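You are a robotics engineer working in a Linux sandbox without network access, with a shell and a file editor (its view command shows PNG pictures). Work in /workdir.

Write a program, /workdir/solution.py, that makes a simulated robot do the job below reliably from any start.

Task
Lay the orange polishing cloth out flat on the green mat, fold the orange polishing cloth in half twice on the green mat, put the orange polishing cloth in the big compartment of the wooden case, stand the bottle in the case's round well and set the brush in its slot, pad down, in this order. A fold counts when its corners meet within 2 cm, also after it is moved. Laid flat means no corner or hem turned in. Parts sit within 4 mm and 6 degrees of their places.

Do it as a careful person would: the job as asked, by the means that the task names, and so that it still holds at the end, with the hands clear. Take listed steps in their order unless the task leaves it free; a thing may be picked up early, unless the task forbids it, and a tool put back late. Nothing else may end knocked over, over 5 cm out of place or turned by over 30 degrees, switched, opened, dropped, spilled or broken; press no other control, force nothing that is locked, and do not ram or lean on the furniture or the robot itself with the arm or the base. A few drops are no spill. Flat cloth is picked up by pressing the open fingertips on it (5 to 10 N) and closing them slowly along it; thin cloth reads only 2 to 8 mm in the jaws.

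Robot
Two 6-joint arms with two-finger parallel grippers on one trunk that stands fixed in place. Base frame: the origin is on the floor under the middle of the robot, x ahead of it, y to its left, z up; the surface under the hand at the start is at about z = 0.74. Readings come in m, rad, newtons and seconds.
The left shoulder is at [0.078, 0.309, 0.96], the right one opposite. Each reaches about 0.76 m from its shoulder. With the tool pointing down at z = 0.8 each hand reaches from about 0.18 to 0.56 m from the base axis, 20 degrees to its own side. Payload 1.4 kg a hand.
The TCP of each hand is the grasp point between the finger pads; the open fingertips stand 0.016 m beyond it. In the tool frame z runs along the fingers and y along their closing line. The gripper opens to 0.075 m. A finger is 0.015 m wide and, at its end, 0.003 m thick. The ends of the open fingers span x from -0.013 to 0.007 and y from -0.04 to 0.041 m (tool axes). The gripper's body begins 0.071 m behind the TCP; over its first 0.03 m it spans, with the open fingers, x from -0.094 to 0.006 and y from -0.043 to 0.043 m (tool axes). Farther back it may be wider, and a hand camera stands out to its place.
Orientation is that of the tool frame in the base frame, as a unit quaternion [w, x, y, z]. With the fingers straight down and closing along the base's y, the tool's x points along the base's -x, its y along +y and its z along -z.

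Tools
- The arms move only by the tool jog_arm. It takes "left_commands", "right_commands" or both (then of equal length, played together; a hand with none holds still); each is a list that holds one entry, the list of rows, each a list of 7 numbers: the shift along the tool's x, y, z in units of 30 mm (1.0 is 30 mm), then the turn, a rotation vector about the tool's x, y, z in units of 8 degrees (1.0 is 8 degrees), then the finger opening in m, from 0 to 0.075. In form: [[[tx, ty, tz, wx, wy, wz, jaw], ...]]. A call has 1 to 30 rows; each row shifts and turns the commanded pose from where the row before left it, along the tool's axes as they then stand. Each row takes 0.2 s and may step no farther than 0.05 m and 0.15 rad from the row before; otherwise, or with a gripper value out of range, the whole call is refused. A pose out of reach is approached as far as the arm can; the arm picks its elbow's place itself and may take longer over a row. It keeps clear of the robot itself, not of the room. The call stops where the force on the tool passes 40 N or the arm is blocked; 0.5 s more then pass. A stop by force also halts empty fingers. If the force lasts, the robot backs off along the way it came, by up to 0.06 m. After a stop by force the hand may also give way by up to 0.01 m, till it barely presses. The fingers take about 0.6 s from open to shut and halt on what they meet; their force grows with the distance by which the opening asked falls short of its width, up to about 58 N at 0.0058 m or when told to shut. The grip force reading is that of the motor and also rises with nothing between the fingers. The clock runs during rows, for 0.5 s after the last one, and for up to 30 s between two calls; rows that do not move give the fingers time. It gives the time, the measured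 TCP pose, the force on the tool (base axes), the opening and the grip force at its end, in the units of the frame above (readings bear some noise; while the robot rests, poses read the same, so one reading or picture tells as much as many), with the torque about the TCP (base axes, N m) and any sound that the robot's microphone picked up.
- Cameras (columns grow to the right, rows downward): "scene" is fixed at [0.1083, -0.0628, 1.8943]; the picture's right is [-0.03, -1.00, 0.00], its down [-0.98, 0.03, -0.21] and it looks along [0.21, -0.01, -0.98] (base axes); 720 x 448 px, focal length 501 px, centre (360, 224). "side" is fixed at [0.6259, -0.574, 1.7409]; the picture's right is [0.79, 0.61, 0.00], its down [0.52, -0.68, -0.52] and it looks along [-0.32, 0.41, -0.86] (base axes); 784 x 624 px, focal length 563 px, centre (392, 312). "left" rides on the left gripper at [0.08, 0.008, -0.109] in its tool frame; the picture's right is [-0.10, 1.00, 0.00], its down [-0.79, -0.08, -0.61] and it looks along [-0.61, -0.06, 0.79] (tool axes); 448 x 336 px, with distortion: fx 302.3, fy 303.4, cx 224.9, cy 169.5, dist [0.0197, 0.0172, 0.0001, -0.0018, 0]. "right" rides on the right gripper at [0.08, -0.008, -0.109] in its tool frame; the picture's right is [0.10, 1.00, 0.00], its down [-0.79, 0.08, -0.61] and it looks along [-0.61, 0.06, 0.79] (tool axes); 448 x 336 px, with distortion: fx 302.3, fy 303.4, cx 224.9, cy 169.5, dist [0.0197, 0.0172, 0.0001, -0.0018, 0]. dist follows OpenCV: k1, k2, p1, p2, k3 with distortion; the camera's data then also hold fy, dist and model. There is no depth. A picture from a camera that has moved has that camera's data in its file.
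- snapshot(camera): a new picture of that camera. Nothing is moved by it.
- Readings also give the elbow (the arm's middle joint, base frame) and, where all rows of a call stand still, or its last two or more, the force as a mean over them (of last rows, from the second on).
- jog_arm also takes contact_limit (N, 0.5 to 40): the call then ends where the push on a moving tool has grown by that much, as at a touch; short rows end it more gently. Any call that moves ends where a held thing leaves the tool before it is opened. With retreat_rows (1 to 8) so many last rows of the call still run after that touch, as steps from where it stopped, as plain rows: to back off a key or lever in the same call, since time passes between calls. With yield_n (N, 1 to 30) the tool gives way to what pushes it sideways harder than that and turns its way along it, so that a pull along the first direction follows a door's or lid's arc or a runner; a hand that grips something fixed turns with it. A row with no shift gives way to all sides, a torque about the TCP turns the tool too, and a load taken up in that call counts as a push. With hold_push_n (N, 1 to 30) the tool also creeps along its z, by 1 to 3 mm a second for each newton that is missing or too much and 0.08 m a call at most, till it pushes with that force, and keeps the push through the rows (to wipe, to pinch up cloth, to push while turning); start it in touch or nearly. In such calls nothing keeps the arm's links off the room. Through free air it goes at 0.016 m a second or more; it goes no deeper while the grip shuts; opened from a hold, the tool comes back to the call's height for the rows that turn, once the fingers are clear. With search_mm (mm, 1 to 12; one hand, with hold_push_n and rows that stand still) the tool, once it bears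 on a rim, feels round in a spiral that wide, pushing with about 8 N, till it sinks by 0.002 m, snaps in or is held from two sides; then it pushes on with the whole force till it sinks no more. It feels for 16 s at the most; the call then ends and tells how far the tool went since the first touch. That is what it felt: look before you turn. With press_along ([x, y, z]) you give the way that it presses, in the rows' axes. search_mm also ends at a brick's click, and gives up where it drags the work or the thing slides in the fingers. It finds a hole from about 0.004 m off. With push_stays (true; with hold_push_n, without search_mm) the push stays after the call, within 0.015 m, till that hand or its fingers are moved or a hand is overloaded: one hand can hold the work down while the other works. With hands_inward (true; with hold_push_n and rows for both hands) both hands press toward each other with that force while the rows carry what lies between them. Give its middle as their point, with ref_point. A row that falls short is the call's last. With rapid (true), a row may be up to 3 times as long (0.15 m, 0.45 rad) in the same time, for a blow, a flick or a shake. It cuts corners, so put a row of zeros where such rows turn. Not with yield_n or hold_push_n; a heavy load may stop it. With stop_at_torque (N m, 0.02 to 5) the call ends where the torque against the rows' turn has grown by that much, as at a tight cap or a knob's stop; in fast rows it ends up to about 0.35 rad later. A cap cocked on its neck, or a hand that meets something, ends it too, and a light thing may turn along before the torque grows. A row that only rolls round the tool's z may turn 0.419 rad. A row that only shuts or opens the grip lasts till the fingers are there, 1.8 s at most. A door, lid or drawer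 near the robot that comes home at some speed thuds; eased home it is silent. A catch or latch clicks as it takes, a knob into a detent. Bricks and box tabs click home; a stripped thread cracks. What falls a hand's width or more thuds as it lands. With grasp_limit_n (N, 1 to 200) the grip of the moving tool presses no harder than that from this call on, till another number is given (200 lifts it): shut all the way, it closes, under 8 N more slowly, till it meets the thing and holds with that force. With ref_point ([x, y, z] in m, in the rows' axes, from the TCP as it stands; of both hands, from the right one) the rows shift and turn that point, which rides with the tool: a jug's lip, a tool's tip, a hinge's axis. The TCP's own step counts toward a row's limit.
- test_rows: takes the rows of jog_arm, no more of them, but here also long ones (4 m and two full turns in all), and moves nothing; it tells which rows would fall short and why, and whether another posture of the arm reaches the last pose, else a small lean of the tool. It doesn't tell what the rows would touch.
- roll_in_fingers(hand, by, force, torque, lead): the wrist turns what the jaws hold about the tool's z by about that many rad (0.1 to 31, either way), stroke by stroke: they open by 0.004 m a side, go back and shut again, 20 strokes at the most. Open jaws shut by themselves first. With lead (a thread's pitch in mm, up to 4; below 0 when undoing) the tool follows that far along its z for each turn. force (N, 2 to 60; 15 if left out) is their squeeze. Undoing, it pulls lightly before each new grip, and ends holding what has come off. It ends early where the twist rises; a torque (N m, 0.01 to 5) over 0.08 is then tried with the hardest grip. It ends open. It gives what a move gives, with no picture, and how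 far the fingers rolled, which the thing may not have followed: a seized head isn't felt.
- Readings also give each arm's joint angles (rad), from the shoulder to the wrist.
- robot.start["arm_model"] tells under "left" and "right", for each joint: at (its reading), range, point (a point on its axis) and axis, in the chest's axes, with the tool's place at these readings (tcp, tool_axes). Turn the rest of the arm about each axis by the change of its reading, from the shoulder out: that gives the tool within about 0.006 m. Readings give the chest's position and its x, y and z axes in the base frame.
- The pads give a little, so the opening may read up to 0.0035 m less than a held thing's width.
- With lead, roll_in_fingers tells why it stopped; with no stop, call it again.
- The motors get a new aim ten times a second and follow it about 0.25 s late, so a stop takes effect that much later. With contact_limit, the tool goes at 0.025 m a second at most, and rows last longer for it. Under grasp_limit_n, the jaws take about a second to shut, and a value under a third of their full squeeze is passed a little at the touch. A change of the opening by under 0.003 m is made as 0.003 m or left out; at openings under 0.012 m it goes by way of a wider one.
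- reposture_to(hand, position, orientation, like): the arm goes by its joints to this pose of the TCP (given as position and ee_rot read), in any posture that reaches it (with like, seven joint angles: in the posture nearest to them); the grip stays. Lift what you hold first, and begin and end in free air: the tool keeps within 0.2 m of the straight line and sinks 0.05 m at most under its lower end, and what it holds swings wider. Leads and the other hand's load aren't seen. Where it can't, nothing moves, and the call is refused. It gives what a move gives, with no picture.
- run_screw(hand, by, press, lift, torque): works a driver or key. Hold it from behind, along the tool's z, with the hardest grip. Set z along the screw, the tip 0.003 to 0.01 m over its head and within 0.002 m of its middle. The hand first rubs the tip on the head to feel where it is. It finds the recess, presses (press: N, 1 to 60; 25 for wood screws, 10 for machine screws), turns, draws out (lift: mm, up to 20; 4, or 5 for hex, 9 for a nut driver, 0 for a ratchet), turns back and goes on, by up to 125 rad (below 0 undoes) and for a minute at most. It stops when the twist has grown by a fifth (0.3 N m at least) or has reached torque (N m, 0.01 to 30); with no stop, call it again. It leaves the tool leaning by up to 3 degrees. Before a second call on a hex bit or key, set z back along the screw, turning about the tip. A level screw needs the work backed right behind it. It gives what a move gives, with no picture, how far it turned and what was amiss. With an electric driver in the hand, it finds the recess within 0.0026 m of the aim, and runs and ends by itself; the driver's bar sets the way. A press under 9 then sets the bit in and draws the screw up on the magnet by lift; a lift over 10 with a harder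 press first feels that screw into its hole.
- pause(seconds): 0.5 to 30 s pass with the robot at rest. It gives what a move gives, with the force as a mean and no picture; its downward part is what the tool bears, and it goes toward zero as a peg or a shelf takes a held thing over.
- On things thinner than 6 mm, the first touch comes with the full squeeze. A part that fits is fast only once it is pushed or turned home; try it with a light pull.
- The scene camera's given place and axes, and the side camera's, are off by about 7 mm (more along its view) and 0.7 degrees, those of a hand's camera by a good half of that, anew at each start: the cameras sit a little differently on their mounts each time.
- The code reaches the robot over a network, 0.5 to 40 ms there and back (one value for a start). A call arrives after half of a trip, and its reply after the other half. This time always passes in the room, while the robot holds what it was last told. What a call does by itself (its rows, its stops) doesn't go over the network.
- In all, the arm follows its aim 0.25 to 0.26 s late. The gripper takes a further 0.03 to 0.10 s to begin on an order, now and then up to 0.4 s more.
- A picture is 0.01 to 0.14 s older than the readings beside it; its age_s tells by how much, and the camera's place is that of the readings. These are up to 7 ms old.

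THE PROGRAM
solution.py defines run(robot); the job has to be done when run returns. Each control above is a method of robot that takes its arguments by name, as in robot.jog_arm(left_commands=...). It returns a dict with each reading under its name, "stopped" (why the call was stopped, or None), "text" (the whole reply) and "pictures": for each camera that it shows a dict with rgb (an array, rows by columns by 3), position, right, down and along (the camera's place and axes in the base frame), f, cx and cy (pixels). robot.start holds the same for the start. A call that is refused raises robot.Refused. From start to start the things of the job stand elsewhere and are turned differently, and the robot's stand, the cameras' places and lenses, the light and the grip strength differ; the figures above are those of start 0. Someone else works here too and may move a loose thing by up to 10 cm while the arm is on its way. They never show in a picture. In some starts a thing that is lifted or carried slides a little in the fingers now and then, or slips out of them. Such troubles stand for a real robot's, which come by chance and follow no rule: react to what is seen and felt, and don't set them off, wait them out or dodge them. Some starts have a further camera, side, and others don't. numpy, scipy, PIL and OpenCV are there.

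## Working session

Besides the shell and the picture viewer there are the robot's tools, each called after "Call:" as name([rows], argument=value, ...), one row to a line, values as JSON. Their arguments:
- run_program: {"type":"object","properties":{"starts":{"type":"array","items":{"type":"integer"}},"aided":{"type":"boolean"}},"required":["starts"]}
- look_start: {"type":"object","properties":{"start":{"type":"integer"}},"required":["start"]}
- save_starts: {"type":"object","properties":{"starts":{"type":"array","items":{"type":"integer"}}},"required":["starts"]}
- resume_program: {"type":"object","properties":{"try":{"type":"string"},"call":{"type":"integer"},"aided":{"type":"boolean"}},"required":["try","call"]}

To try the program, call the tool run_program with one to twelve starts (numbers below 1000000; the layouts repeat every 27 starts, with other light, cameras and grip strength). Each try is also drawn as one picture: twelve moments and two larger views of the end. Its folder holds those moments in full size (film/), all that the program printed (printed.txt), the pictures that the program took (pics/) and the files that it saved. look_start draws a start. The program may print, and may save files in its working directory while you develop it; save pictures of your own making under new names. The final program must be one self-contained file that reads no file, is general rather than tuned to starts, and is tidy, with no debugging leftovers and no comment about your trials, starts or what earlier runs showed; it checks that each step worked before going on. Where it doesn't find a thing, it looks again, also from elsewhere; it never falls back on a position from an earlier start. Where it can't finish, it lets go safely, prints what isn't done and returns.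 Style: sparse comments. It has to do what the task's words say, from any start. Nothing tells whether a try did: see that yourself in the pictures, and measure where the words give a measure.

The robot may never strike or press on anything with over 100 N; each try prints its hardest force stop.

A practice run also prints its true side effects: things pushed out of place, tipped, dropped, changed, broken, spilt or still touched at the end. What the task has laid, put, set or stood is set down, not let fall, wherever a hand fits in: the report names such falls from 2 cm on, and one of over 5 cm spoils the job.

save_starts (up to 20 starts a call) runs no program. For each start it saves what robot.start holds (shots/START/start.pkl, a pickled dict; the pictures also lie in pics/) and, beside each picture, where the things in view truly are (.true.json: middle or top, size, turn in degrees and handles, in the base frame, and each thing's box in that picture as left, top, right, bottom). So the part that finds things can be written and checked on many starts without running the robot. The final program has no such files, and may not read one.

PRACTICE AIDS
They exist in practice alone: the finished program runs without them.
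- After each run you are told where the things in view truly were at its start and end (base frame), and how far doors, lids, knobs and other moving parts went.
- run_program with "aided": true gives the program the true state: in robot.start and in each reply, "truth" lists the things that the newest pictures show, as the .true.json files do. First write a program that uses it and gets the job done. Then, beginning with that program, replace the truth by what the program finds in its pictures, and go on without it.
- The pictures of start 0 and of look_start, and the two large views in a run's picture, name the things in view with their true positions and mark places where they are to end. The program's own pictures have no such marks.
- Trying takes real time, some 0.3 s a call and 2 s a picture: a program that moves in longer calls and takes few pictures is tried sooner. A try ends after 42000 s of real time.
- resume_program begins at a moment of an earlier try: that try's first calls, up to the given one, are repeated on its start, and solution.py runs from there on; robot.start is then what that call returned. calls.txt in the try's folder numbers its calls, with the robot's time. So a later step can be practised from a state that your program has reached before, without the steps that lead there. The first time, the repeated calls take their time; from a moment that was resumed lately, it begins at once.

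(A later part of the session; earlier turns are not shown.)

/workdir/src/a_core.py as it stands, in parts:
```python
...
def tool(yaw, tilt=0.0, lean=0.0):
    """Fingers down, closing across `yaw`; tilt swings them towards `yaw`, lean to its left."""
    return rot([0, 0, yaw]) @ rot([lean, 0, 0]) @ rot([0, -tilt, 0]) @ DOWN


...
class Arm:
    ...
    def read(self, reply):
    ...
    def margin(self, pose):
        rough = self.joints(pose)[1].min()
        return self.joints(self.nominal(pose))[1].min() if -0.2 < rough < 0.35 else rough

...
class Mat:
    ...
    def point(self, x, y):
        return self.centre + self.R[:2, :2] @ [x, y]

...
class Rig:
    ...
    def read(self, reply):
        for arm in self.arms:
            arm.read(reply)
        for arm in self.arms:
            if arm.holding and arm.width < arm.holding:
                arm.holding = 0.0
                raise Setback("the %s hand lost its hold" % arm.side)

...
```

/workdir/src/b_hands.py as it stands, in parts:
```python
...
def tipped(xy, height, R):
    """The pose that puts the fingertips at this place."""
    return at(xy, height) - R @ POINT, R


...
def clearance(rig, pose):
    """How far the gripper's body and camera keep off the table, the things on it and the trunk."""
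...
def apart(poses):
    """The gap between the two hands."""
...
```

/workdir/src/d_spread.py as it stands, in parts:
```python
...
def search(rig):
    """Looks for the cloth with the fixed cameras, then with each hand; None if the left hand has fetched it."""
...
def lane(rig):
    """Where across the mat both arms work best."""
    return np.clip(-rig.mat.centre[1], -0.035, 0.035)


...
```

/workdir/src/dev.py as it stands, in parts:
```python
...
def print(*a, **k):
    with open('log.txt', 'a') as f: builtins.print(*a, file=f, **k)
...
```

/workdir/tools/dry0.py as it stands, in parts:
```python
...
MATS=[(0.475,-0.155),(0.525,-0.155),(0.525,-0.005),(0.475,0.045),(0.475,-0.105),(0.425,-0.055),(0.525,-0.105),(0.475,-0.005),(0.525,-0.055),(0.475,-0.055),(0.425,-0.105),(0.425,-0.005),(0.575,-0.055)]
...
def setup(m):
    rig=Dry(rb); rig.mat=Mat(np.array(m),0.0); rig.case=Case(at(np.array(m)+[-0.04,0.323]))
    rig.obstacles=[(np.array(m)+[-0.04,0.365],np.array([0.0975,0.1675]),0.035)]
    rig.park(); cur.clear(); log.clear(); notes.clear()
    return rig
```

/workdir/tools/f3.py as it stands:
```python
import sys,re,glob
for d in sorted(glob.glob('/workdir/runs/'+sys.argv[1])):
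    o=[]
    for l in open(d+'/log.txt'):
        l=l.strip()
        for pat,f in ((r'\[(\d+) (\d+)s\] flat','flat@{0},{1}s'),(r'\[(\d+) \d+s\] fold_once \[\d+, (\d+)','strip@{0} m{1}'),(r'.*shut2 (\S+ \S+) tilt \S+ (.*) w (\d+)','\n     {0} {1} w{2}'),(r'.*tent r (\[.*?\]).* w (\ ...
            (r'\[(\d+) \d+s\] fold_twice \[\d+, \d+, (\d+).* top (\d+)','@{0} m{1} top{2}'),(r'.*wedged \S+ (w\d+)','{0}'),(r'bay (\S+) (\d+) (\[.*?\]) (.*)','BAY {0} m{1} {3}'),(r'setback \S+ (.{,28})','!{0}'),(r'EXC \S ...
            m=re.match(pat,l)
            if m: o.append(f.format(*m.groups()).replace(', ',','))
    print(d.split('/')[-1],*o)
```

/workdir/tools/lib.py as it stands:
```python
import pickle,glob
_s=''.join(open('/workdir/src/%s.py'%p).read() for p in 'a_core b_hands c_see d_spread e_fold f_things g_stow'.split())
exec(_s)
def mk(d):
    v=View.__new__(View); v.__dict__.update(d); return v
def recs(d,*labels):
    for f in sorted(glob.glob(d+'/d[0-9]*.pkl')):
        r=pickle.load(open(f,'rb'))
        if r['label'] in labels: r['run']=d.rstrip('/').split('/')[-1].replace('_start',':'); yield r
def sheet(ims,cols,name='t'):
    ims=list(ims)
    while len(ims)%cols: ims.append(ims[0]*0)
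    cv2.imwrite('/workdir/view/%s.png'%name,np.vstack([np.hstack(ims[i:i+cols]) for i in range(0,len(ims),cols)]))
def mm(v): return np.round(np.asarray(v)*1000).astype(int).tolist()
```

Call:
resume_program(try="196_start12", call=146, aided=true)

```text
start 12: the program ran to its end; ended at 317 s after 58 calls; force stops 0; side effects: none; picture: runs/199_start12/film.png
truly, at the start (base frame, m): orange polishing cloth middle [0.416, -0.271, 0.757], its own corners [[0.419, -0.165, 0.741], [0.415, -0.247, 0.741], [0.467, -0.361, 0.741], [0.456, -0.253, 0.741]], 25% lying open; green mat top [0.475, -0.005, 0.74], turned -90.0 degrees; big compartment of the wooden case top [0.435, 0.348, 0.75], turned -90.0 degrees; cleaner bottle middle [0.472, 0.583, 0.789], turned -25.0 degrees; record brush middle [0.399, 0.482, 0.76], turned -81.0 degrees; cleaning job tray middle [0.435, 0.36, 0.747], turned -90.0 degrees; wooden case middle [0.435, 0.318, 0.758], turned -90.0 degrees
truly, at the end (base frame, m): orange polishing cloth middle [0.434, 0.342, 0.753], its own corners [[0.492, 0.272, 0.751], [0.493, 0.289, 0.751], [0.5, 0.293, 0.762], [0.483, 0.275, 0.752]], 28% lying open; green mat top [0.475, -0.005, 0.74], turned -90.0 degrees; big compartment of the wooden case top [0.435, 0.348, 0.75], turned -90.0 degrees; cleaner bottle middle [0.472, 0.583, 0.789], turned -25.0 degrees; record brush middle [0.399, 0.482, 0.76], turned -81.0 degrees; cleaning job tray middle [0.435, 0.36, 0.747], turned -90.0 degrees; wooden case middle [0.435, 0.318, 0.758], turned -90.0 degrees; channel one fader middle [0.435, -0.647, 0.789], slid to 0.0 (shut 0.0, open 0.07); channel two fader middle [0.431, -0.678, 0.789], slid to 0.008 (shut 0.0, open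 0.07); channel three fader middle [0.416, -0.705, 0.789], slid to 0.004 (shut 0.0, open 0.07); channel four fader middle [0.401, -0.731, 0.789], slid to 0.0 (shut 0.0, open 0.07); channel five fader middle [0.397, -0.762, 0.789], slid to 0.008 (shut 0.0, open 0.07); channel six fader middle [0.382, -0.788, 0.789], slid to 0.004 (shut 0.0, open 0.07)
truly, parts that move: channel one fader slides from 0 (shut) to 70 (open) mm: 0 at the start, 0 to 0 on the way, 0 at the end; channel two fader slides from 0 (shut) to 70 (open) mm: 8 at the start, 8 to 8 on the way, 8 at the end; channel three fader slides from 0 (shut) to 70 (open) mm: 4 at the start, 4 to 4 on the way, 4 at the end; channel four fader slides from 0 (shut) to 70 (open) mm: 0 at the start, 0 to 0 on the way, 0 at the end; channel five fader slides from 0 (shut) to 70 (open) mm: 8 at the start, 8 to 8 on the way, 8 at the end; channel six fader slides from 0 (shut) to 70 (open) mm: 4 at the start, 4 to 4 on the way, 4 at the end; effect fader slides from 0 (shut) to 70 (open) mm: 0 at the start, 0 to 0 on the way, 0 at the end
```

Call:
resume_program(try="198_start27", call=151, aided=true)

```text
start 27: the program ran to its end; ended at 323 s after 58 calls; force stops 0; side effects: none; picture: runs/200_start27/film.png
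truly, at the start (base frame, m): orange polishing cloth middle [0.447, -0.444, 0.756], its own corners [[0.411, -0.342, 0.741], [0.452, -0.416, 0.741], [0.53, -0.51, 0.741], [0.487, -0.414, 0.741]], 26% lying open; green mat top [0.475, -0.155, 0.74], turned -90.0 degrees; big compartment of the wooden case top [0.435, 0.198, 0.75], turned -90.0 degrees; cleaner bottle middle [0.5, 0.435, 0.789], turned -43.0 degrees; record brush middle [0.399, 0.332, 0.76], turned -81.0 degrees; cleaning job tray middle [0.435, 0.21, 0.747], turned -90.0 degrees; wooden case middle [0.435, 0.168, 0.758], turned -90.0 degrees
truly, at the end (base frame, m): orange polishing cloth middle [0.44, 0.212, 0.755], its own corners [[0.511, 0.178, 0.759], [0.501, 0.148, 0.751], [0.499, 0.134, 0.757], [0.483, 0.159, 0.753]], 28% lying open; green mat top [0.475, -0.155, 0.74], turned -90.0 degrees; big compartment of the wooden case top [0.435, 0.198, 0.75], turned -90.0 degrees; cleaner bottle middle [0.5, 0.435, 0.789], turned -43.0 degrees; record brush middle [0.399, 0.332, 0.76], turned -81.0 degrees; cleaning job tray middle [0.435, 0.21, 0.747], turned -90.0 degrees; wooden case middle [0.435, 0.168, 0.758], turned -90.0 degrees; channel one fader middle [0.434, -0.797, 0.789], slid to 0.0 (shut 0.0, open 0.07)
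truly, parts that move: channel one fader slides from 0 (shut) to 70 (open) mm: 0 at the start, 0 to 0 on the way, 0 at the end; channel two fader slides from 0 (shut) to 70 (open) mm: 8 at the start, 8 to 8 on the way, 8 at the end; channel three fader slides from 0 (shut) to 70 (open) mm: 4 at the start, 4 to 4 on the way, 4 at the end; channel four fader slides from 0 (shut) to 70 (open) mm: 0 at the start, 0 to 0 on the way, 0 at the end
```

```bash
cd /workdir; ls -ld --time-style=full-iso runs/199* runs/200*; python3 tools/f3.py '199_*'; python3 tools/f3.py '200_*'
```

```text
drwxr-xr-x 4 agent agent 4096 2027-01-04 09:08:44.479541683 +0000 runs/199_start12
drwxr-xr-x 4 agent agent 4096 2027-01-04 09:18:22.127566047 +0000 runs/200_start27
199_start12 [91,102]w24 
     g75 p10 [123,130,-121,-129] [-29,-36,27,20] [9,6,11,9] w24 SQ 20/23 [[11,-16,11],[9,-9,-1],[-7,-8,-1]] @174 m6 top19 w18 BAY 25/27 m11 [72,77]
200_start27 [91,101]w31 
     g75 p10 [120,130,-120,-132] [-33,-36,27,23] [6,8,9,8] w31 SQ 23/23 [[-8,-2,8],[4,-18,-2],[-14,-18,1]] @179 m9 top26 w40 BAY 46/46 m16 [79,86]
```

```bash
cd /workdir && G=1 python3 tools/fp.py f,sq,pk 4 400 199_start12 200_start27; cat runs/199_start12/log.txt | cut -c1-150; cat runs/200_start27/log.txt | cut -c1-150
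```

```text
  [160] tent r [91, 102] true [94, 94, -94, -109] [-49, -53, -51, -49] w 24
  [161] shut2 g75 p10 tilt 0.45 [123,130,-121,-129] [-29,-36,27,20] [9,6,11,9] w 24
  [164] hang2  25/34 [[-13,-18,13],[8,-6,7],[10,-7,-10]] b [-233, -164, 32]
  [166] down2  22/25 [[12,-17,11],[9,-9,-1],[-7,-8,-1]] b [-51, -111, 2]
  [169] free2  20/23 [[11,-16,11],[9,-9,-1],[-7,-8,-1]] b [-51, -111, 2]
[174 274s] fold_twice [94, 123, 6] open 0.27 top 19 [[-50,-122,1],[-38,-111,1],[-32,-114,13],[-51,-111,2]] w [249, 252]
   spread 20/23 extents [132, 132] yaw 0.68
  [186] wedged 0.40 w18 21/23 [[14,-16,10],[11,-9,-1],[-5,-10,-1]] b [-52, -111, 2]
  [188] tow    22/25 [[20,3,11],[13,3,-1],[3,-10,-1]] b [10, 67, 2]
  [190] tow    25/34 [[17,-18,21],[12,-10,3],[-1,-10,-7]] b [6, 180, 23]
  [192] bay    25/26 [[18,-17,9],[15,-10,-1],[-3,-9,-1]] b [8, 280, 12]
[199 312s] pack [267, 183, 112] open 0.28 top 29 [[17,277,11],[18,294,11],[25,298,22],[8,280,12]] w [246, 249]
   spread 25/27 extents [142, 33] yaw -0.16
   bay 25/27 11 [139, 146] [72, 77]
[201 314s] PACKED True 25/27 open 0.28 top 29 [[17,277,11],[18,294,11],[25,298,22],[8,280,12]] w [750, 249]
  [165] tent r [91, 101] true [94, 87, -93, -109] [-50, -51, -52, -44] w 31
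  [166] shut2 g75 p10 tilt 0.45 [120,130,-120,-132] [-33,-36,27,23] [6,8,9,8] w 31
  [169] hang2  76/77 [[-28,1,4],[46,-18,-2],[24,-12,-23]] b [-255, -35, 46]
  [171] down2  22/24 [[-9,-3,9],[6,-18,-2],[-13,-18,1]] b [-37, 19, 3]
  [174] free2  23/23 [[-8,-2,8],[4,-18,-2],[-14,-18,1]] b [-35, 21, 3]
[179 281s] fold_twice [97, 122, 9] open 0.28 top 26 [[-39,14,11],[-19,11,1],[-32,-2,4],[-35,21,3]] w [248, 251]
   spread 23/23 extents [135, 141] yaw -0.73
  [191] wedged 0.35 w40 39/40 [[17,-23,8],[-3,-19,-2],[-21,-17,1]] b [-27, 31, 3]
  [193] tow    40/41 [[29,-10,9],[8,-17,-2],[-8,-27,1]] b [0, 85, 3]
  [195] tow    48/48 [[18,-31,5],[-13,-15,-2],[-27,-14,3]] b [5, 210, 34]
  [197] bay    46/46 [[19,-28,8],[-11,-17,-2],[-25,-15,3]] b [9, 314, 13]
[204 317s] pack None open 0.28 top 44 [[36,333,19],[26,303,11],[24,289,17],[8,314,13]] w [245, 248]
   bay 46/46 16 [142, 153] [79, 86]
[206 319s] PACKED False 46/46 open 0.28 top 44 [[36,333,19],[26,303,11],[24,289,17],[8,314,13]] w [744, 248]
```

View /workdir/view/t.png

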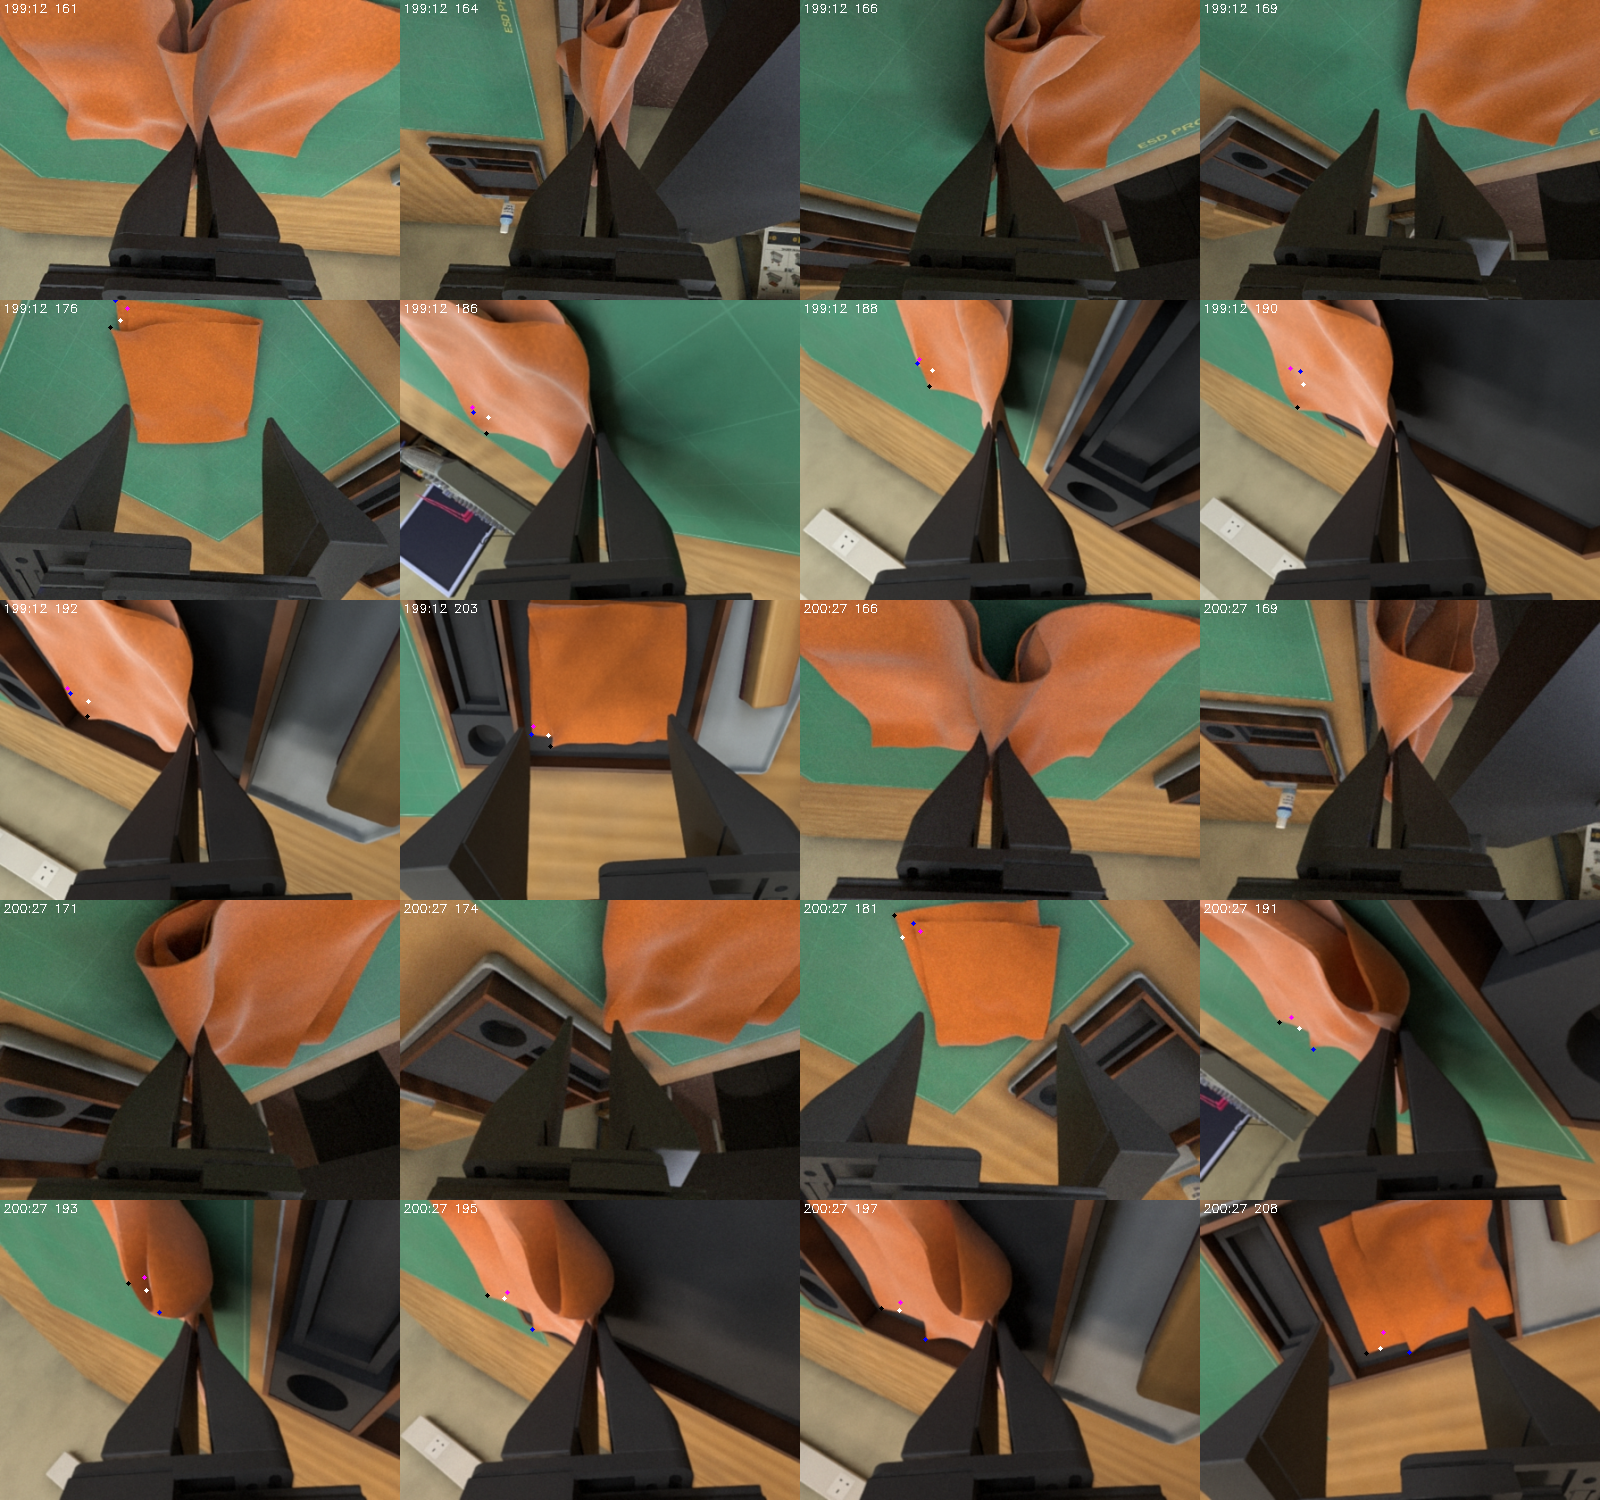

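```bash
cd /workdir && cat > tools/t21.py <<'EOF'
import glob,re,sys,json,numpy as np
for d in sorted(glob.glob('runs/*_start*')):
    n=int(d.split('/')[1].split('_')[0])
    if n<int(sys.argv[1]): continue
    try: L=open(d+'/log.txt').read().split('\n')
    except: continue
    for i,l in enumerate(L):
        if '] pinched' not in l: continue
        C=lambda l:np.array(json.loads(re.search(r'(\[\[.*\]\])',l).group(1)))
        c=C(l)[:,:2]; c=c-c.mean(0); o=[int(np.argmax(c@k)) for k in ((1,1),(-1,1),(-1,-1),(1,-1))]
        f=[x for x in L[i:i+4] if '] fold_once' in x]
        if not f: continue
        e=C(f[0])[o]; p=C(l)[o]
        sq=[x for x in L[i:i+22] if 'free2' in x]
        print(d[5:].ljust(12),o,'par',o[0]%2,'pinched dy',p[1,1]-p[0,1],p[2,1]-p[3,1],'off',(e[1]-e[0])[:2],(e[2]-e[3])[:2], sq[0].split('free2')[1].split(' b ')[0] if sq else '')
EOF
python3 tools/t21.py 168
```

```text
185_start14  [3, 0, 1, 2] par 1 pinched dy 10 8 off [-2  4] [-5  5] 
186_start14  [3, 0, 1, 2] par 1 pinched dy 12 11 off [-2  5] [-7  5] 
187_start14  [3, 0, 1, 2] par 1 pinched dy 11 11 off [-2  5] [-6  5]   17/17 [[4,-9,1],[13,-5,-1],[-3,1,-1]]
188_start14  [3, 0, 1, 2] par 1 pinched dy 11 10 off [-2  4] [-6  5]   13/13 [[0,-3,0],[9,7,-2],[-1,4,-1]]
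189_start27  [1, 0, 3, 2] par 1 pinched dy 16 5 off [-15  17] [-3 -2] 
189_start43  [2, 1, 0, 3] par 0 pinched dy -3 -1 off [-1 -5] [ 0 -5] 
189_start47  [2, 3, 0, 1] par 0 pinched dy -12 -3 off [  5 -15] [ 1 -2] 
190_start14  [3, 0, 1, 2] par 1 pinched dy 11 10 off [-3  5] [-6  4] 
191_start14  [3, 0, 1, 2] par 1 pinched dy 11 10 off [-1  5] [-4  5] 
192_start14  [3, 0, 1, 2] par 1 pinched dy 11 10 off [-2  5] [-6  6] 
193_start14  [3, 0, 1, 2] par 1 pinched dy 10 10 off [-2  4] [-5  3]   6/6 [[-1,-4,1],[-2,1,-1],[-1,2,0]]
195_start10  [3, 2, 1, 0] par 1 pinched dy 8 10 off [3 6] [-5  9] 
195_start12  [3, 2, 1, 0] par 1 pinched dy 2 7 off [-5  6] [-6 11]   38/38 [[19,-21,-4],[9,16,-4],[-2,1,-4]]
195_start2   [3, 0, 1, 2] par 1 pinched dy 8 9 off [-1  7] [-7  7]   21/22 [[10,-19,7],[13,-13,-1],[2,-4,0]]
195_start27  [0, 3, 2, 1] par 0 pinched dy -4 -2 off [-1 -6] [-1 -3] 
195_start35  [1, 0, 3, 2] par 1 pinched dy 6 4 off [-7  9] [-2  2] 
195_start47  [2, 3, 0, 1] par 0 pinched dy -9 -19 off [-4 -7] [-2 -8]   12/13 [[11,-2,6],[11,-5,-5],[3,4,-1]]
196_start12  [3, 2, 1, 0] par 1 pinched dy 6 6 off [-1  7] [-4  8]   156/156 [[93,-97,7],[80,-73,2],[152,36,0]]
196_start27  [3, 0, 1, 2] par 1 pinched dy 19 11 off [-3 19] [-11  13]   100/100 [[93,-37,4],[79,-12,-3],[47,41,-3]]
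198_start27  [3, 0, 1, 2] par 1 pinched dy 12 11 off [-1 10] [-8 12]   163/163 [[78,-83,7],[75,-74,0],[142,-81,0]]
```

```bash
cd /workdir && cat > tools/t21.py <<'EOF'
import glob,re,sys,json,numpy as np
seen=set()
for d in sorted(glob.glob('runs/*_start*')):
    n=int(d.split('/')[1].split('_')[0])
    if n<int(sys.argv[1]): continue
    try: L=open(d+'/log.txt').read().split('\n')
    except: continue
    for i,l in enumerate(L):
        if '] pinched' not in l: continue
        C=lambda l:np.array(json.loads(re.search(r'(\[\[.*\]\])',l).group(1)))
        c=C(l)[:,:2]; c=c-c.mean(0); o=[int(np.argmax(c@k)) for k in ((1,1),(-1,1),(-1,-1),(1,-1))]
        f=[x for x in L[i:i+4] if '] fold_once' in x]
        b=[x for x in L[:i] if ' open ' in x]
        if not f or not b: continue
        e=C(f[0])[o][:,:2]; p=C(l)[o][:,:2]; q=C(b[-1])[o][:,:2]
        N=np.linalg.norm
        g=lambda q:'sides %s diag %d %d'%([int(N(q[k]-q[k-1])) for k in range(4)],N(q[0]-q[2]),N(q[1]-q[3]))
        u=(e[0]+e[1]-e[2]-e[3]); u=u/N(u); R=np.array([[u[1],-u[0]],u])
        print(d[5:].ljust(12),'par',o[0]%2,g(q),'|',g(p),'off',(R@(e[1]-e[0])).round(),(R@(e[2]-e[3])).round(),'len',int(N(e[0]-e[3])),int(N(e[1]-e[2])))
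EOF
python3 tools/t21.py 186
```

```text
186_start14  par 1 sides [252, 250, 252, 254] diag 355 357 | sides [250, 207, 251, 210] diag 323 329 off [-2.  5.] [-7.  5.] len 252 252
187_start14  par 1 sides [252, 250, 252, 254] diag 355 357 | sides [250, 207, 250, 210] diag 322 328 off [-2.  5.] [-6.  5.] len 251 251
188_start14  par 1 sides [252, 250, 252, 254] diag 355 357 | sides [250, 208, 251, 209] diag 323 328 off [-2.  4.] [-6.  5.] len 253 252
189_start27  par 1 sides [240, 241, 253, 253] diag 342 355 | sides [240, 194, 251, 205] diag 310 322 off [-17.  16.] [-3. -2.] len 236 254
189_start43  par 0 sides [252, 254, 255, 258] diag 363 357 | sides [253, 212, 251, 209] diag 332 324 off [-1. -5.] [ 0. -5.] len 253 253
189_start47  par 0 sides [253, 243, 245, 253] diag 358 344 | sides [253, 197, 244, 206] diag 328 311 off [  5. -15.] [ 1. -2.] len 257 244
190_start14  par 1 sides [252, 250, 252, 254] diag 355 357 | sides [250, 208, 251, 207] diag 322 328 off [-3.  5.] [-6.  4.] len 251 252
191_start14  par 1 sides [252, 250, 252, 254] diag 355 357 | sides [250, 208, 251, 209] diag 323 328 off [-1.  5.] [-4.  5.] len 252 252
192_start14  par 1 sides [252, 250, 252, 254] diag 355 357 | sides [250, 209, 251, 209] diag 323 329 off [-2.  5.] [-6.  6.] len 253 252
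193_start14  par 1 sides [252, 250, 252, 254] diag 355 357 | sides [250, 207, 250, 209] diag 323 327 off [-2.  4.] [-5.  3.] len 251 252
195_start10  par 1 sides [255, 255, 254, 253] diag 356 362 | sides [255, 209, 253, 209] diag 325 332 off [3. 6.] [-5.  9.] len 256 253
195_start12  par 1 sides [250, 253, 253, 253] diag 351 362 | sides [251, 209, 246, 213] diag 319 332 off [-5.  6.] [-6. 11.] len 253 248
195_start2   par 1 sides [254, 255, 251, 254] diag 356 360 | sides [251, 210, 250, 210] diag 323 330 off [-1.  7.] [-7.  7.] len 251 251
195_start27  par 0 sides [254, 255, 253, 256] diag 362 357 | sides [253, 209, 251, 210] diag 330 324 off [-1. -6.] [-1. -3.] len 255 252
195_start35  par 1 sides [250, 255, 257, 257] diag 355 364 | sides [251, 211, 253, 207] diag 322 332 off [-7.  9.] [-2.  2.] len 250 257
195_start47  par 0 sides [242, 253, 254, 244] diag 360 342 | sides [242, 211, 252, 198] diag 331 310 off [-4. -7.] [-2. -8.] len 253 254
196_start12  par 1 sides [247, 252, 253, 254] diag 348 362 | sides [251, 203, 251, 209] diag 319 329 off [-1.  7.] [-4.  8.] len 252 251
196_start27  par 1 sides [246, 252, 251, 254] diag 348 361 | sides [240, 209, 248, 209] diag 313 329 off [-4. 19.] [-12.  12.] len 243 249
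198_start27  par 1 sides [248, 252, 251, 254] diag 352 358 | sides [248, 207, 249, 205] diag 317 328 off [-1. 10.] [-8. 12.] len 252 250
```

```bash
cd /workdir && sed -n '/^class Shape/,$p' src/c_see.py; sed -n '/def pressing/,/^    def [a-z]*(self/p' src/a_core.py | head -30; grep -n "^def tool" -A5 src/a_core.py; grep -n "^SIDE\|^FLAT\|^STRIP\|^SQUARE" src/*.py | head
```

```text
class Shape:
    """The cloth's outline on the table, as these views show it."""

    def __init__(self, views, grid, hidden=(), height=0.001, dimmest=-1.2):
        self.grid, points = grid, grid.points(height)
        seen, free = [], []
        for view in views:
            cloth, bare = cloth_pixels(view, dimmest)
            seen.append(view.sample(cv2.GaussianBlur(cloth.astype(np.float32), (0, 0), 0.6), points))
            free.append(view.sample(cv2.GaussianBlur(bare.astype(np.float32), (0, 0), 0.6), points))
        self.grain = min(norm(v.pos - points[len(points) // 2, len(points) // 2]) / v.K[0, 0] for v in views)
        self.bare = np.max(free, 0) > 0.5
        mask = (np.max(seen, 0) > 0.5) & ~self.bare
        for centre, half, _ in hidden:
            mask &= (np.abs(grid.xy - centre) > half).any(-1)
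        self.mask = ndi.binary_fill_holes(largest(ndi.binary_opening(mask, iterations=1)))
        self.area = self.mask.sum() * grid.step ** 2
        self.corners = []
        if self.area < 0.001:
            return
        self.centre = grid.xy[self.mask].mean(0)
        ring = cv2.findContours(self.mask.astype(np.uint8), cv2.RETR_EXTERNAL, cv2.CHAIN_APPROX_NONE)[0][0][:, 0, ::-1]
        ring = ndi.gaussian_filter1d(grid.origin + ring * grid.step, 1.0, axis=0, mode="wrap")
        run = np.r_[0, np.cumsum(np.linalg.norm(np.roll(ring, -1, 0) - ring, axis=1))]
        self.spacing = 0.001
        even = np.arange(0, run[-1], self.spacing)
        ring = np.stack([np.interp(even, run, np.r_[c, c[0]]) for c in ring.T], 1)
        self.ring = ring = ring if cross(ring, np.roll(ring, -1, 0)).sum() > 0 else ring[::-1]
        along = unit(np.roll(ring, -8, 0) - np.roll(ring, 8, 0))
        self.inward = np.c_[-along[:, 1], along[:, 0]]
        self.sure = grid.value(self.bare, ring - self.inward * (0.002 + 1.5 * self.grain)) > 0.5
        ahead, behind = unit(np.roll(ring, -18, 0) - ring), unit(ring - np.roll(ring, 18, 0))
        bend = np.arctan2(cross(behind, ahead), (behind * ahead).sum(1))
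        peaks = np.nonzero((bend > 0.6) & (bend == ndi.maximum_filter1d(bend, 25, mode="wrap")))[0]
        self.corners = sorted((Corner(self, i) for i in peaks), key=lambda c: c.cost)

    def depth(self):
        """How far each place lies inside the outline."""
        return (ndi.distance_transform_edt(self.mask) - ndi.distance_transform_edt(~self.mask)) * self.grid.step

    def deepest(self, among=True):
        return self.grid.xy.reshape(-1, 2)[np.argmax(self.depth() * among)]

    def box(self):
        """The four outermost points, by their signs along x and y, and how far the outline strays from their sides."""
        yaw = wrap(np.radians(cv2.minAreaRect(self.ring.astype(np.float32))[2]), np.pi / 2)
        keys = (1, 1), (-1, 1), (-1, -1), (1, -1)
        points = np.array([self.ring[np.argmax(self.ring @ way(yaw + heading(key)))] for key in keys])
        outside = cross(self.ring[:, None] - points, unit(np.roll(points, -1, 0) - points)).max(1)
        return dict(zip(keys, points)), np.abs(outside).max()

    def misfit(self, size, curl=0.0):
        """The pose of the rectangle of this size that fits best, and the outline's greatest distance from it.
        Corners that curl up look short, so they get this allowance."""
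        centre, half = self.centre, np.array(size) / 2
        yaw = wrap(np.radians(cv2.minAreaRect(self.ring.astype(np.float32))[2]), np.pi / 2)
        for _ in range(4):
            axes = rot([0, 0, yaw])[:2, :2]
            local = (self.ring - centre) @ axes
            over = np.abs(local) - half
            out = axes.T[np.argmax(over, 1)] * np.sign(local[np.arange(len(local)), np.argmax(over, 1)])[:, None]
            step = np.linalg.lstsq(np.c_[out, cross(self.ring - centre, out)], over.max(1), rcond=None)[0]
            centre, yaw = centre + step[:2], yaw + step[2]
        blunt = [np.linalg.norm(local - half * key, axis=1).min() - self.grain for key in product((-1, 1), repeat=2)]
        stray = np.abs(over.max(1)) - curl * (over.min(1) > -0.03)
        return centre, yaw, max(stray.max(), max(blunt) - curl)

    def chamfer(self, size):
        """How far the bluntest corner falls short of where its hems would meet."""
        centre, yaw, _ = self.misfit(size)
        gaps = []
        for key in product((-1, 1), repeat=2):
            over = (self.ring - centre) @ rot([0, 0, yaw])[:2, :2] * key - np.array(size) / 2
            hems = [np.median(over[(over[:, k] > -0.04) & (np.abs(over[:, 1 - k] + 0.035) < 0.012), k]) for k in (0, 1)]
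            gaps.append((sum(hems) - over.sum(1).max()) / np.sqrt(2))
        return max(gaps)

    def fits(self, size, within):
        return self.area > 0.7 * size[0] * size[1] and self.misfit(size)[2] < within
    def pressing(self, pose, newtons, point=(0, 0, TIP)):
        """The command under which this point of the tool at `pose` bears straight down with this force."""
        q = self.joints(self.nominal(pose))[0]
        (p, R), o, a = self.chain(q)
        return self.chain(q - newtons * np.cross(a, p + R @ point - o)[:, 2] / STIFFNESS)[0]

    def bearing(self, xy):
69:def tool(yaw, tilt=0.0, lean=0.0):
70-    """Fingers down, closing across `yaw`; tilt swings them towards `yaw`, lean to its left."""
71-    return rot([0, 0, yaw]) @ rot([lean, 0, 0]) @ rot([0, -tilt, 0]) @ DOWN
72-
73-
74-def blend(a, b, t):
src/c_see.py:5:SIDE = 0.25
src/c_see.py:6:FLAT, STRIP, SQUARE = (SIDE, SIDE), (SIDE / 2, SIDE), (SIDE / 2, SIDE / 2)
src/old_fold.py:5:STRIP, SQUARE = (SIDE / 2, SIDE), (SIDE / 2, SIDE / 2)
```

```bash
cd /workdir && cat tools/dry2.py | head -60; sed -n '/    def send/,/    def park/p' src/a_core.py
```

```text
exec(open('/workdir/tools/dry0.py').read())
import time
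class S2:
    grid=Grid([0.5,0],0.5,0.01); bare=np.zeros((101,101),bool); mask=np.ones((101,101),bool)
def survey(*a): return S2
for m in MATS:
    out=[]
    for hs in ('right','left'):
        rig=setup(m); rig.edge=-0.185; h=getattr(rig,hs); f=rig.other(h); t0=time.time()
        rig.swing({h:reach(rig,h,rig.mat.point(0,0),0.02,h.bearing(m),0.3)}); cur.clear(); h.body=0.0
        trail(rig,h,0.27); say(rig,'t')
        al=unit([np.interp(m[0],(0.5,0.575),(0.42,0.42 if h.sign>0 else 0.1)),0.9*h.sign])
        ok=''.join('+' if pinch_tool(rig,f,tip(h)[:2]-al*(d-0.035),heading(al)) is not None else '-' for d in (0.2,0.23,0.26,0.29,0.32))
        xy=tip(h)[:2]-al*0.25; R=pinch_tool(rig,f,xy,heading(al)); f.body=wrap(heading(al)-facing(R)); rig.swing({f:tipped(xy,0.015,R)}); cur.clear()
        lay_away(rig,np.pi/2); say(rig,'a'); let_go(rig,[h]); peer(rig,h,rig.mat.point(0,lane(rig))); ph=mm(tip(h)[2]); say(rig,'p')
        xy=rig.mat.point(-0.04,lane(rig)); R=pinch_tool(rig,h,xy,-h.sign*np.pi/4); h.body=wrap(-facing(R)); rig.swing({h:tipped(xy,0.015,R)}); cur.clear()
        lay_flat(rig); say(rig,'rel')
        builtins.print(m,hs[0],ok,ph,' '.join('%s %.2f/%d%s'%(w.strip()[:2],min(a,b),1000*c,'' if d else '!') for w,a,b,c,d in log),'%.0fs'%(time.time()-t0))
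    def send(self, plan, **options):
        """Plays lists of (nominal pose, jaw); returns whether all of it was carried out, or very nearly."""
        steps = [{arm: own[min(i, len(own) - 1)] for arm, own in plan.items()}
                 for i in range(max(len(own) for own in plan.values()))]
        halts = 0
        while steps:
            done, halt = self.jog(steps, **options)
            if halt:
                halts += 1
                short = [float(metres) for metres in re.findall(r"short by ([\d.]+) m", halt)]
                if halts > 6 or "left the tool" not in halt and max(short, default=1) > 0.02:
                    return False
                done = done if short else max(done - 1, 0)
            steps = steps[done:]
        return True

    def move(self, goals, speed=0.2, jaw=None, rest=0, **options):
        """Takes each arm through its list of true poses, all in step, on straight lines."""
        goals = {arm: [poses] if isinstance(poses, tuple) else poses for arm, poses in goals.items()}
        plan = {arm: [] for arm in goals}
        last = {arm: arm.aim for arm in goals}
        for i in range(max(len(poses) for poses in goals.values())):
            ends = {arm: poses[min(i, len(poses) - 1)] for arm, poses in goals.items()}
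            count = max(max(norm(ends[a][0] - last[a][0]) / (0.2 * min(speed, 0.21)),
                            norm(rotvec(last[a][1].T @ ends[a][1])) / min(0.125, speed)) for a in goals)
            count = max(1, int(np.ceil(count)))
            for arm in goals:
                width = arm.jaw if jaw is None else jaw
                plan[arm] += [(arm.nominal(blend(last[arm], ends[arm], (k + 1) / count)), width)
                              for k in range(count)]
            last = ends
        for steps in plan.values():
            steps += steps[-1:] * rest
        return self.send(plan, **options)

    def swing(self, goals, jaw=None, rest=1):
        """Like move, but through free air by the joints, so that no pose on the way is out of reach."""
        spans = {arm: (arm.joints(arm.command)[0], arm.joints(arm.nominal(pose))[0]) for arm, pose in goals.items()}
        count = 1
        for arm, (q0, q1) in spans.items():
            poses = [arm.chain(q0 + (q1 - q0) * t)[0] for t in np.linspace(0, 1, 9)]
            for (p0, R0), (p1, R1) in zip(poses, poses[1:]):
                count = max(count, int(np.ceil(8 * max(norm(p1 - p0) / 0.045, norm(rotvec(R0.T @ R1)) / 0.14))))
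        plan = {}
        for arm, (q0, q1) in spans.items():
            q1 = np.clip(q1, LOW + 0.02, HIGH - 0.02)
            plan[arm] = [(arm.chain(q0 + (q1 - q0) * min(k + 1, count) / count)[0], arm.jaw if jaw is None else jaw)
                         for k in range(count + rest)]
        return self.send(plan)

    def grip(self, arms, jaw, rows=1, **options):
        return self.send({arm: [(arm.command, arm.jaw + (jaw - arm.jaw) * (k + 1) / rows) for k in range(rows)]
                          for arm in arms}, **options)

    def look(self, camera):
        name = camera.side if isinstance(camera, Arm) else camera
        view = View(self.robot.snapshot(camera=name)["pictures"][name])
        view.wood = self.wood.get(name)
        if isinstance(camera, Arm):
            camera.place(view)
            view.hidden[262:, 70:] = 1
            for side, part in product((1, -1), FINGER):
                view.hide(view.tool[0] + ((part + [0, camera.width / 2, 0]) * [1, side, 1]) @ view.tool[1].T)
        elif self.fixed[name] is not None:
            view.pos, view.R = self.fixed[name]
        return view

    def overview(self):
        return [self.look(name) for name in self.fixed]

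    def home(self, arm, aside=0.52):
        return np.r_[arm.base + 0.242 * way(aside * arm.sign), 0.98], tool((aside - 0.07) * arm.sign, 0.1)

    def park(self, *arms):
```

```bash
cd /workdir && cat tools/dry0.py; cat > tools/dry8.py <<'EOF'
exec(open('/workdir/tools/dry0.py').read())
for m in MATS:
    rig=setup(m); rig.edge=-0.185; o=[]
    for q,t in ((0.076,0.47),(0.046,0.55),(0.046,0.6),(0.043,0.65)):
        r=[]
        for x,h in ((-0.015,0),(-0.23,0.14),(-0.2,0.04)):
            P={a:tipped(rig.mat.point(x,lane(rig)+a.sign*q),h,tool(-a.sign*np.pi/2,t)) for a in rig.arms}
            r.append('%.2f/%d'%(min(a.margin(P[a]) for a in P),1000*apart(P)))
        P={a:tipped(rig.mat.point(0,lane(rig)+a.sign*q),0,tool(-a.sign*np.pi/2,t)) for a in rig.arms}
        o.append(' '.join(r)+' c%d'%(1000*min(clearance(rig,P[a])[0] for a in P)+8))
    builtins.print(m,' | '.join(o))
EOF
python3 tools/dry8.py; grep -h "on the other arm\|near the other arm" runs/*/log.txt | cut -c1-260 | tail -12
```

```text
import sys,pickle,numpy as np,re
src=''.join(open(f'/workdir/src/{p}.py').read() for p in 'a_core b_hands c_see d_spread e_fold f_things g_stow'.split())
exec(src)
import builtins
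notes=[]; V=1
def print(*a): notes.append(' '.join(map(str,a)).strip()) if 'offs' not in a[0] else 0
def all3(*a): pass
def shot(*a): pass
def gauge(*a): pass
def mm(v): return np.round(np.asarray(v)*1000).astype(int).tolist()
last=[]
def keep(*a,**k): pass
def unmoved(*a): return True
def must(ok,what=''):
    if not ok: notes.append('MUST '+what)
start=pickle.load(open('/workdir/shots/0/start.pkl','rb'))
class RB: pass
rb=RB(); rb.start=start
MATS=[(0.475,-0.155),(0.525,-0.155),(0.525,-0.005),(0.475,0.045),(0.475,-0.105),(0.425,-0.055),(0.525,-0.105),(0.475,-0.005),(0.525,-0.055),(0.475,-0.055),(0.425,-0.105),(0.425,-0.005),(0.575,-0.055)]
log=[]; cur=[]; full={}
def say(rig,what,*a,**k):
    if cur:
        c=np.array(cur); full[what]=c; log.append((what,c[:,0].min(),c[:,1].min(),c[:,2].min(),c[:,3].min())); cur.clear()
class Dry(Rig):
    def look(s,c): pass
    def send(s,plan,**o):
        for i in range(max(map(len,plan.values()))):
            for a,st in plan.items():
                a.command,a.jaw=st[min(i,len(st)-1)]; a.reading=a.command; a.width=max(a.jaw,0.002)
            cur.append([*(a.joints(a.command)[1].min() if a in plan else 9 for a in s.arms),apart({a:a.aim for a in s.arms}),min(clearance(s,raised(a.aim,0.006+max(0,-(a.aim[0]+a.aim[1]@POINT)[2]+TABLE))).min()>-0.005 for a in s.arms)])
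        return True
class Sh:
    def __init__(s,c,yaw,size):
        s.c,s.yaw=np.array(c),yaw; last.append(s); h=np.array(size)/2
        t=np.linspace(-1,1,30); s.ring=s.c+np.vstack([np.c_[t*h[0],0*t+k*h[1]] for k in(1,-1)]+[np.c_[0*t+k*h[0],t*h[1]] for k in (1,-1)])@rot([0,0,yaw])[:2,:2].T
    def box(s): return {k:s.c+rot([0,0,s.yaw])[:2,:2]@(np.array(k)*0.125) for k in product((1,-1),repeat=2)},0
    def misfit(s,size): return s.c,s.yaw,0.003
def setup(m):
    rig=Dry(rb); rig.mat=Mat(np.array(m),0.0); rig.case=Case(at(np.array(m)+[-0.04,0.323]))
    rig.obstacles=[(np.array(m)+[-0.04,0.365],np.array([0.0975,0.1675]),0.035)]
    rig.park(); cur.clear(); log.clear(); notes.clear()
    return rig
(0.475, -0.155) 0.38/57 0.64/57 0.50/57 c5 | 0.35/18 0.63/18 0.49/18 c-6 | 0.41/30 0.61/30 0.48/30 c-13 | 0.46/36 0.59/36 0.46/36 c-21
(0.525, -0.155) 0.06/57 0.68/57 0.71/57 c5 | 0.02/18 0.76/18 0.70/18 c-6 | 0.08/30 0.78/30 0.69/30 c-13 | 0.13/36 0.76/36 0.67/36 c-21
(0.525, -0.005) 0.45/57 0.86/57 0.87/57 c5 | 0.43/18 0.96/18 0.88/18 c-6 | 0.47/30 0.92/30 0.85/30 c-13 | 0.50/36 0.89/36 0.82/36 c-11
(0.475, 0.045) 0.75/57 0.78/57 0.66/57 c5 | 0.73/18 0.79/18 0.68/18 c27 | 0.77/30 0.74/30 0.64/30 c21 | 0.80/36 0.71/36 0.61/36 c13
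(0.475, -0.105) 0.57/57 0.68/57 0.55/57 c5 | 0.55/18 0.68/18 0.55/18 c-6 | 0.60/30 0.64/30 0.52/30 c-13 | 0.64/36 0.62/36 0.50/36 c-21
(0.425, -0.055) 0.97/57 0.64/57 0.47/57 c5 | 0.99/18 0.64/18 0.49/18 c-6 | 1.00/30 0.59/30 0.45/30 c-13 | 0.96/36 0.56/36 0.41/36 c-21
(0.525, -0.105) 0.24/57 0.78/57 0.75/57 c5 | 0.22/18 0.84/18 0.75/18 c-6 | 0.27/30 0.81/30 0.73/30 c-13 | 0.31/36 0.78/36 0.71/36 c-21
(0.475, -0.005) 0.77/57 0.81/57 0.69/57 c5 | 0.76/18 0.81/18 0.70/18 c-6 | 0.80/30 0.77/30 0.66/30 c-13 | 0.82/36 0.73/36 0.63/36 c-11
(0.525, -0.055) 0.40/57 0.85/57 0.83/57 c5 | 0.38/18 0.92/18 0.84/18 c-6 | 0.42/30 0.88/30 0.81/30 c-13 | 0.45/36 0.85/36 0.78/36 c-21
(0.475, -0.055) 0.72/57 0.76/57 0.64/57 c5 | 0.71/18 0.76/18 0.65/18 c-6 | 0.75/30 0.72/30 0.61/30 c-13 | 0.78/36 0.69/36 0.59/36 c-21
(0.425, -0.105) 0.84/57 0.55/57 0.37/57 c5 | 0.84/18 0.54/18 0.37/18 c-6 | 0.88/30 0.51/30 0.35/30 c-13 | 0.88/36 0.48/36 0.32/36 c-21
(0.425, -0.005) 1.02/57 0.68/57 0.53/57 c5 | 1.05/18 0.69/18 0.54/18 c-6 | 1.02/30 0.64/30 0.50/30 c-13 | 0.97/36 0.60/36 0.47/36 c-11
(0.575, -0.055) 0.03/57 0.79/57 1.02/57 c5 | 0.01/18 0.87/18 1.05/18 c-6 | 0.06/30 0.91/30 1.02/30 c-13 | 0.09/36 0.96/36 0.97/36 c-21
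   ! stopped 400 row 1 (left hand): the arm was blocked (hand on the other arm); the commanded p ['stroke', 'move', 'send'] [-0.4, -0.2, -0.3] [0.2, 0.5, 0.2] [0.4914, -0.0467, 0.804] [0.4888, -0.2101, 0.8213]
   ! stopped 114 row 1 (left hand): the arm was blocked (hand on the other arm); the commanded p ['stroke', 'move', 'send'] [0.6, 0.4, 1.0] [-0.6, -1.1, 0.5] [0.4925, -0.0606, 0.8213] [0.4628, -0.2135, 0.8109]
   ! stopped 217 row 1 (left hand): the arm was blocked (hand on the other arm); the commanded p ['stroke', 'move', 'send'] [0.0, -0.2, 0.3] [0.6, 0.0, -0.7] [0.4965, -0.0625, 0.8261] [0.4608, -0.2145, 0.8123]
   ! stopped 248 row 1 (left hand): the arm was blocked (hand on the other arm); the commanded p ['stroke', 'move', 'send'] [-0.1, 1.0, -0.3] [-0.6, -0.2, 0.1] [0.4963, -0.058, 0.8271] [0.463, -0.2113, 0.8122]
   ! stopped 352 row 1 (left hand): the arm was blocked (hand on the other arm); the commanded p ['stroke', 'move', 'send'] [0.2, 0.5, -0.2] [-0.5, 0.1, -0.6] [0.4978, -0.0615, 0.8239] [0.4632, -0.2146, 0.8125]
   ! stopped 403 row 1 (left hand): the arm was blocked (hand on the other arm); the commanded p ['stroke', 'move', 'send'] [0.0, -0.5, 0.0] [0.5, 0.7, 0.2] [0.497, -0.0615, 0.8264] [0.4639, -0.211, 0.812]
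   ! stopped 413 row 1 (left hand): the arm was blocked (hand on the other arm); the commanded p ['stroke', 'move', 'send'] [-0.7, -0.4, 0.2] [0.0, -0.3, 0.4] [0.4949, -0.0601, 0.8202] [0.462, -0.2116, 0.8066]
   ! stopped 176 row 1 (left hand): the arm was blocked (hand on the other arm); the commanded p ['stroke', 'move', 'send'] [0.1, 0.3, -0.7] [0.0, 0.0, -0.2] [0.5525, 0.0356, 0.7927] [0.5173, -0.1271, 0.808]
   ! stopped 316 row 1 (left hand): the arm was blocked (hand on the other arm); the commanded p ['stroke', 'move', 'send'] [1.0, -0.5, 0.1] [0.6, -0.3, 0.7] [0.5531, 0.036, 0.7947] [0.5171, -0.1274, 0.8077]
   ! stopped 326 row 1 (left hand): the arm was blocked (hand on the other arm); the commanded p ['stroke', 'move', 'send'] [-0.2, -1.0, 0.3] [0.5, -0.6, 0.6] [0.551, 0.0374, 0.7934] [0.5155, -0.127, 0.8035]
   ! stopped 94 row 1 (left hand): the arm was blocked (hand on the other arm); the commanded p ['carry', 'move', 'send'] [-1.1, 0.6, 0.8] [-0.4, 0.1, 0.7] [0.5791, -0.0278, 0.7956] [0.4966, -0.1412, 0.7867]
   ! stopped 182 row 5 (left hand): the arm was blocked (arm near the other arm); the commanded  ['carry', 'move', 'send'] [0.4, -0.2, -0.9] [0.1, 0.1, -0.8] [0.2481, 0.0537, 0.805] [0.2413, -0.1098, 0.7876]
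```

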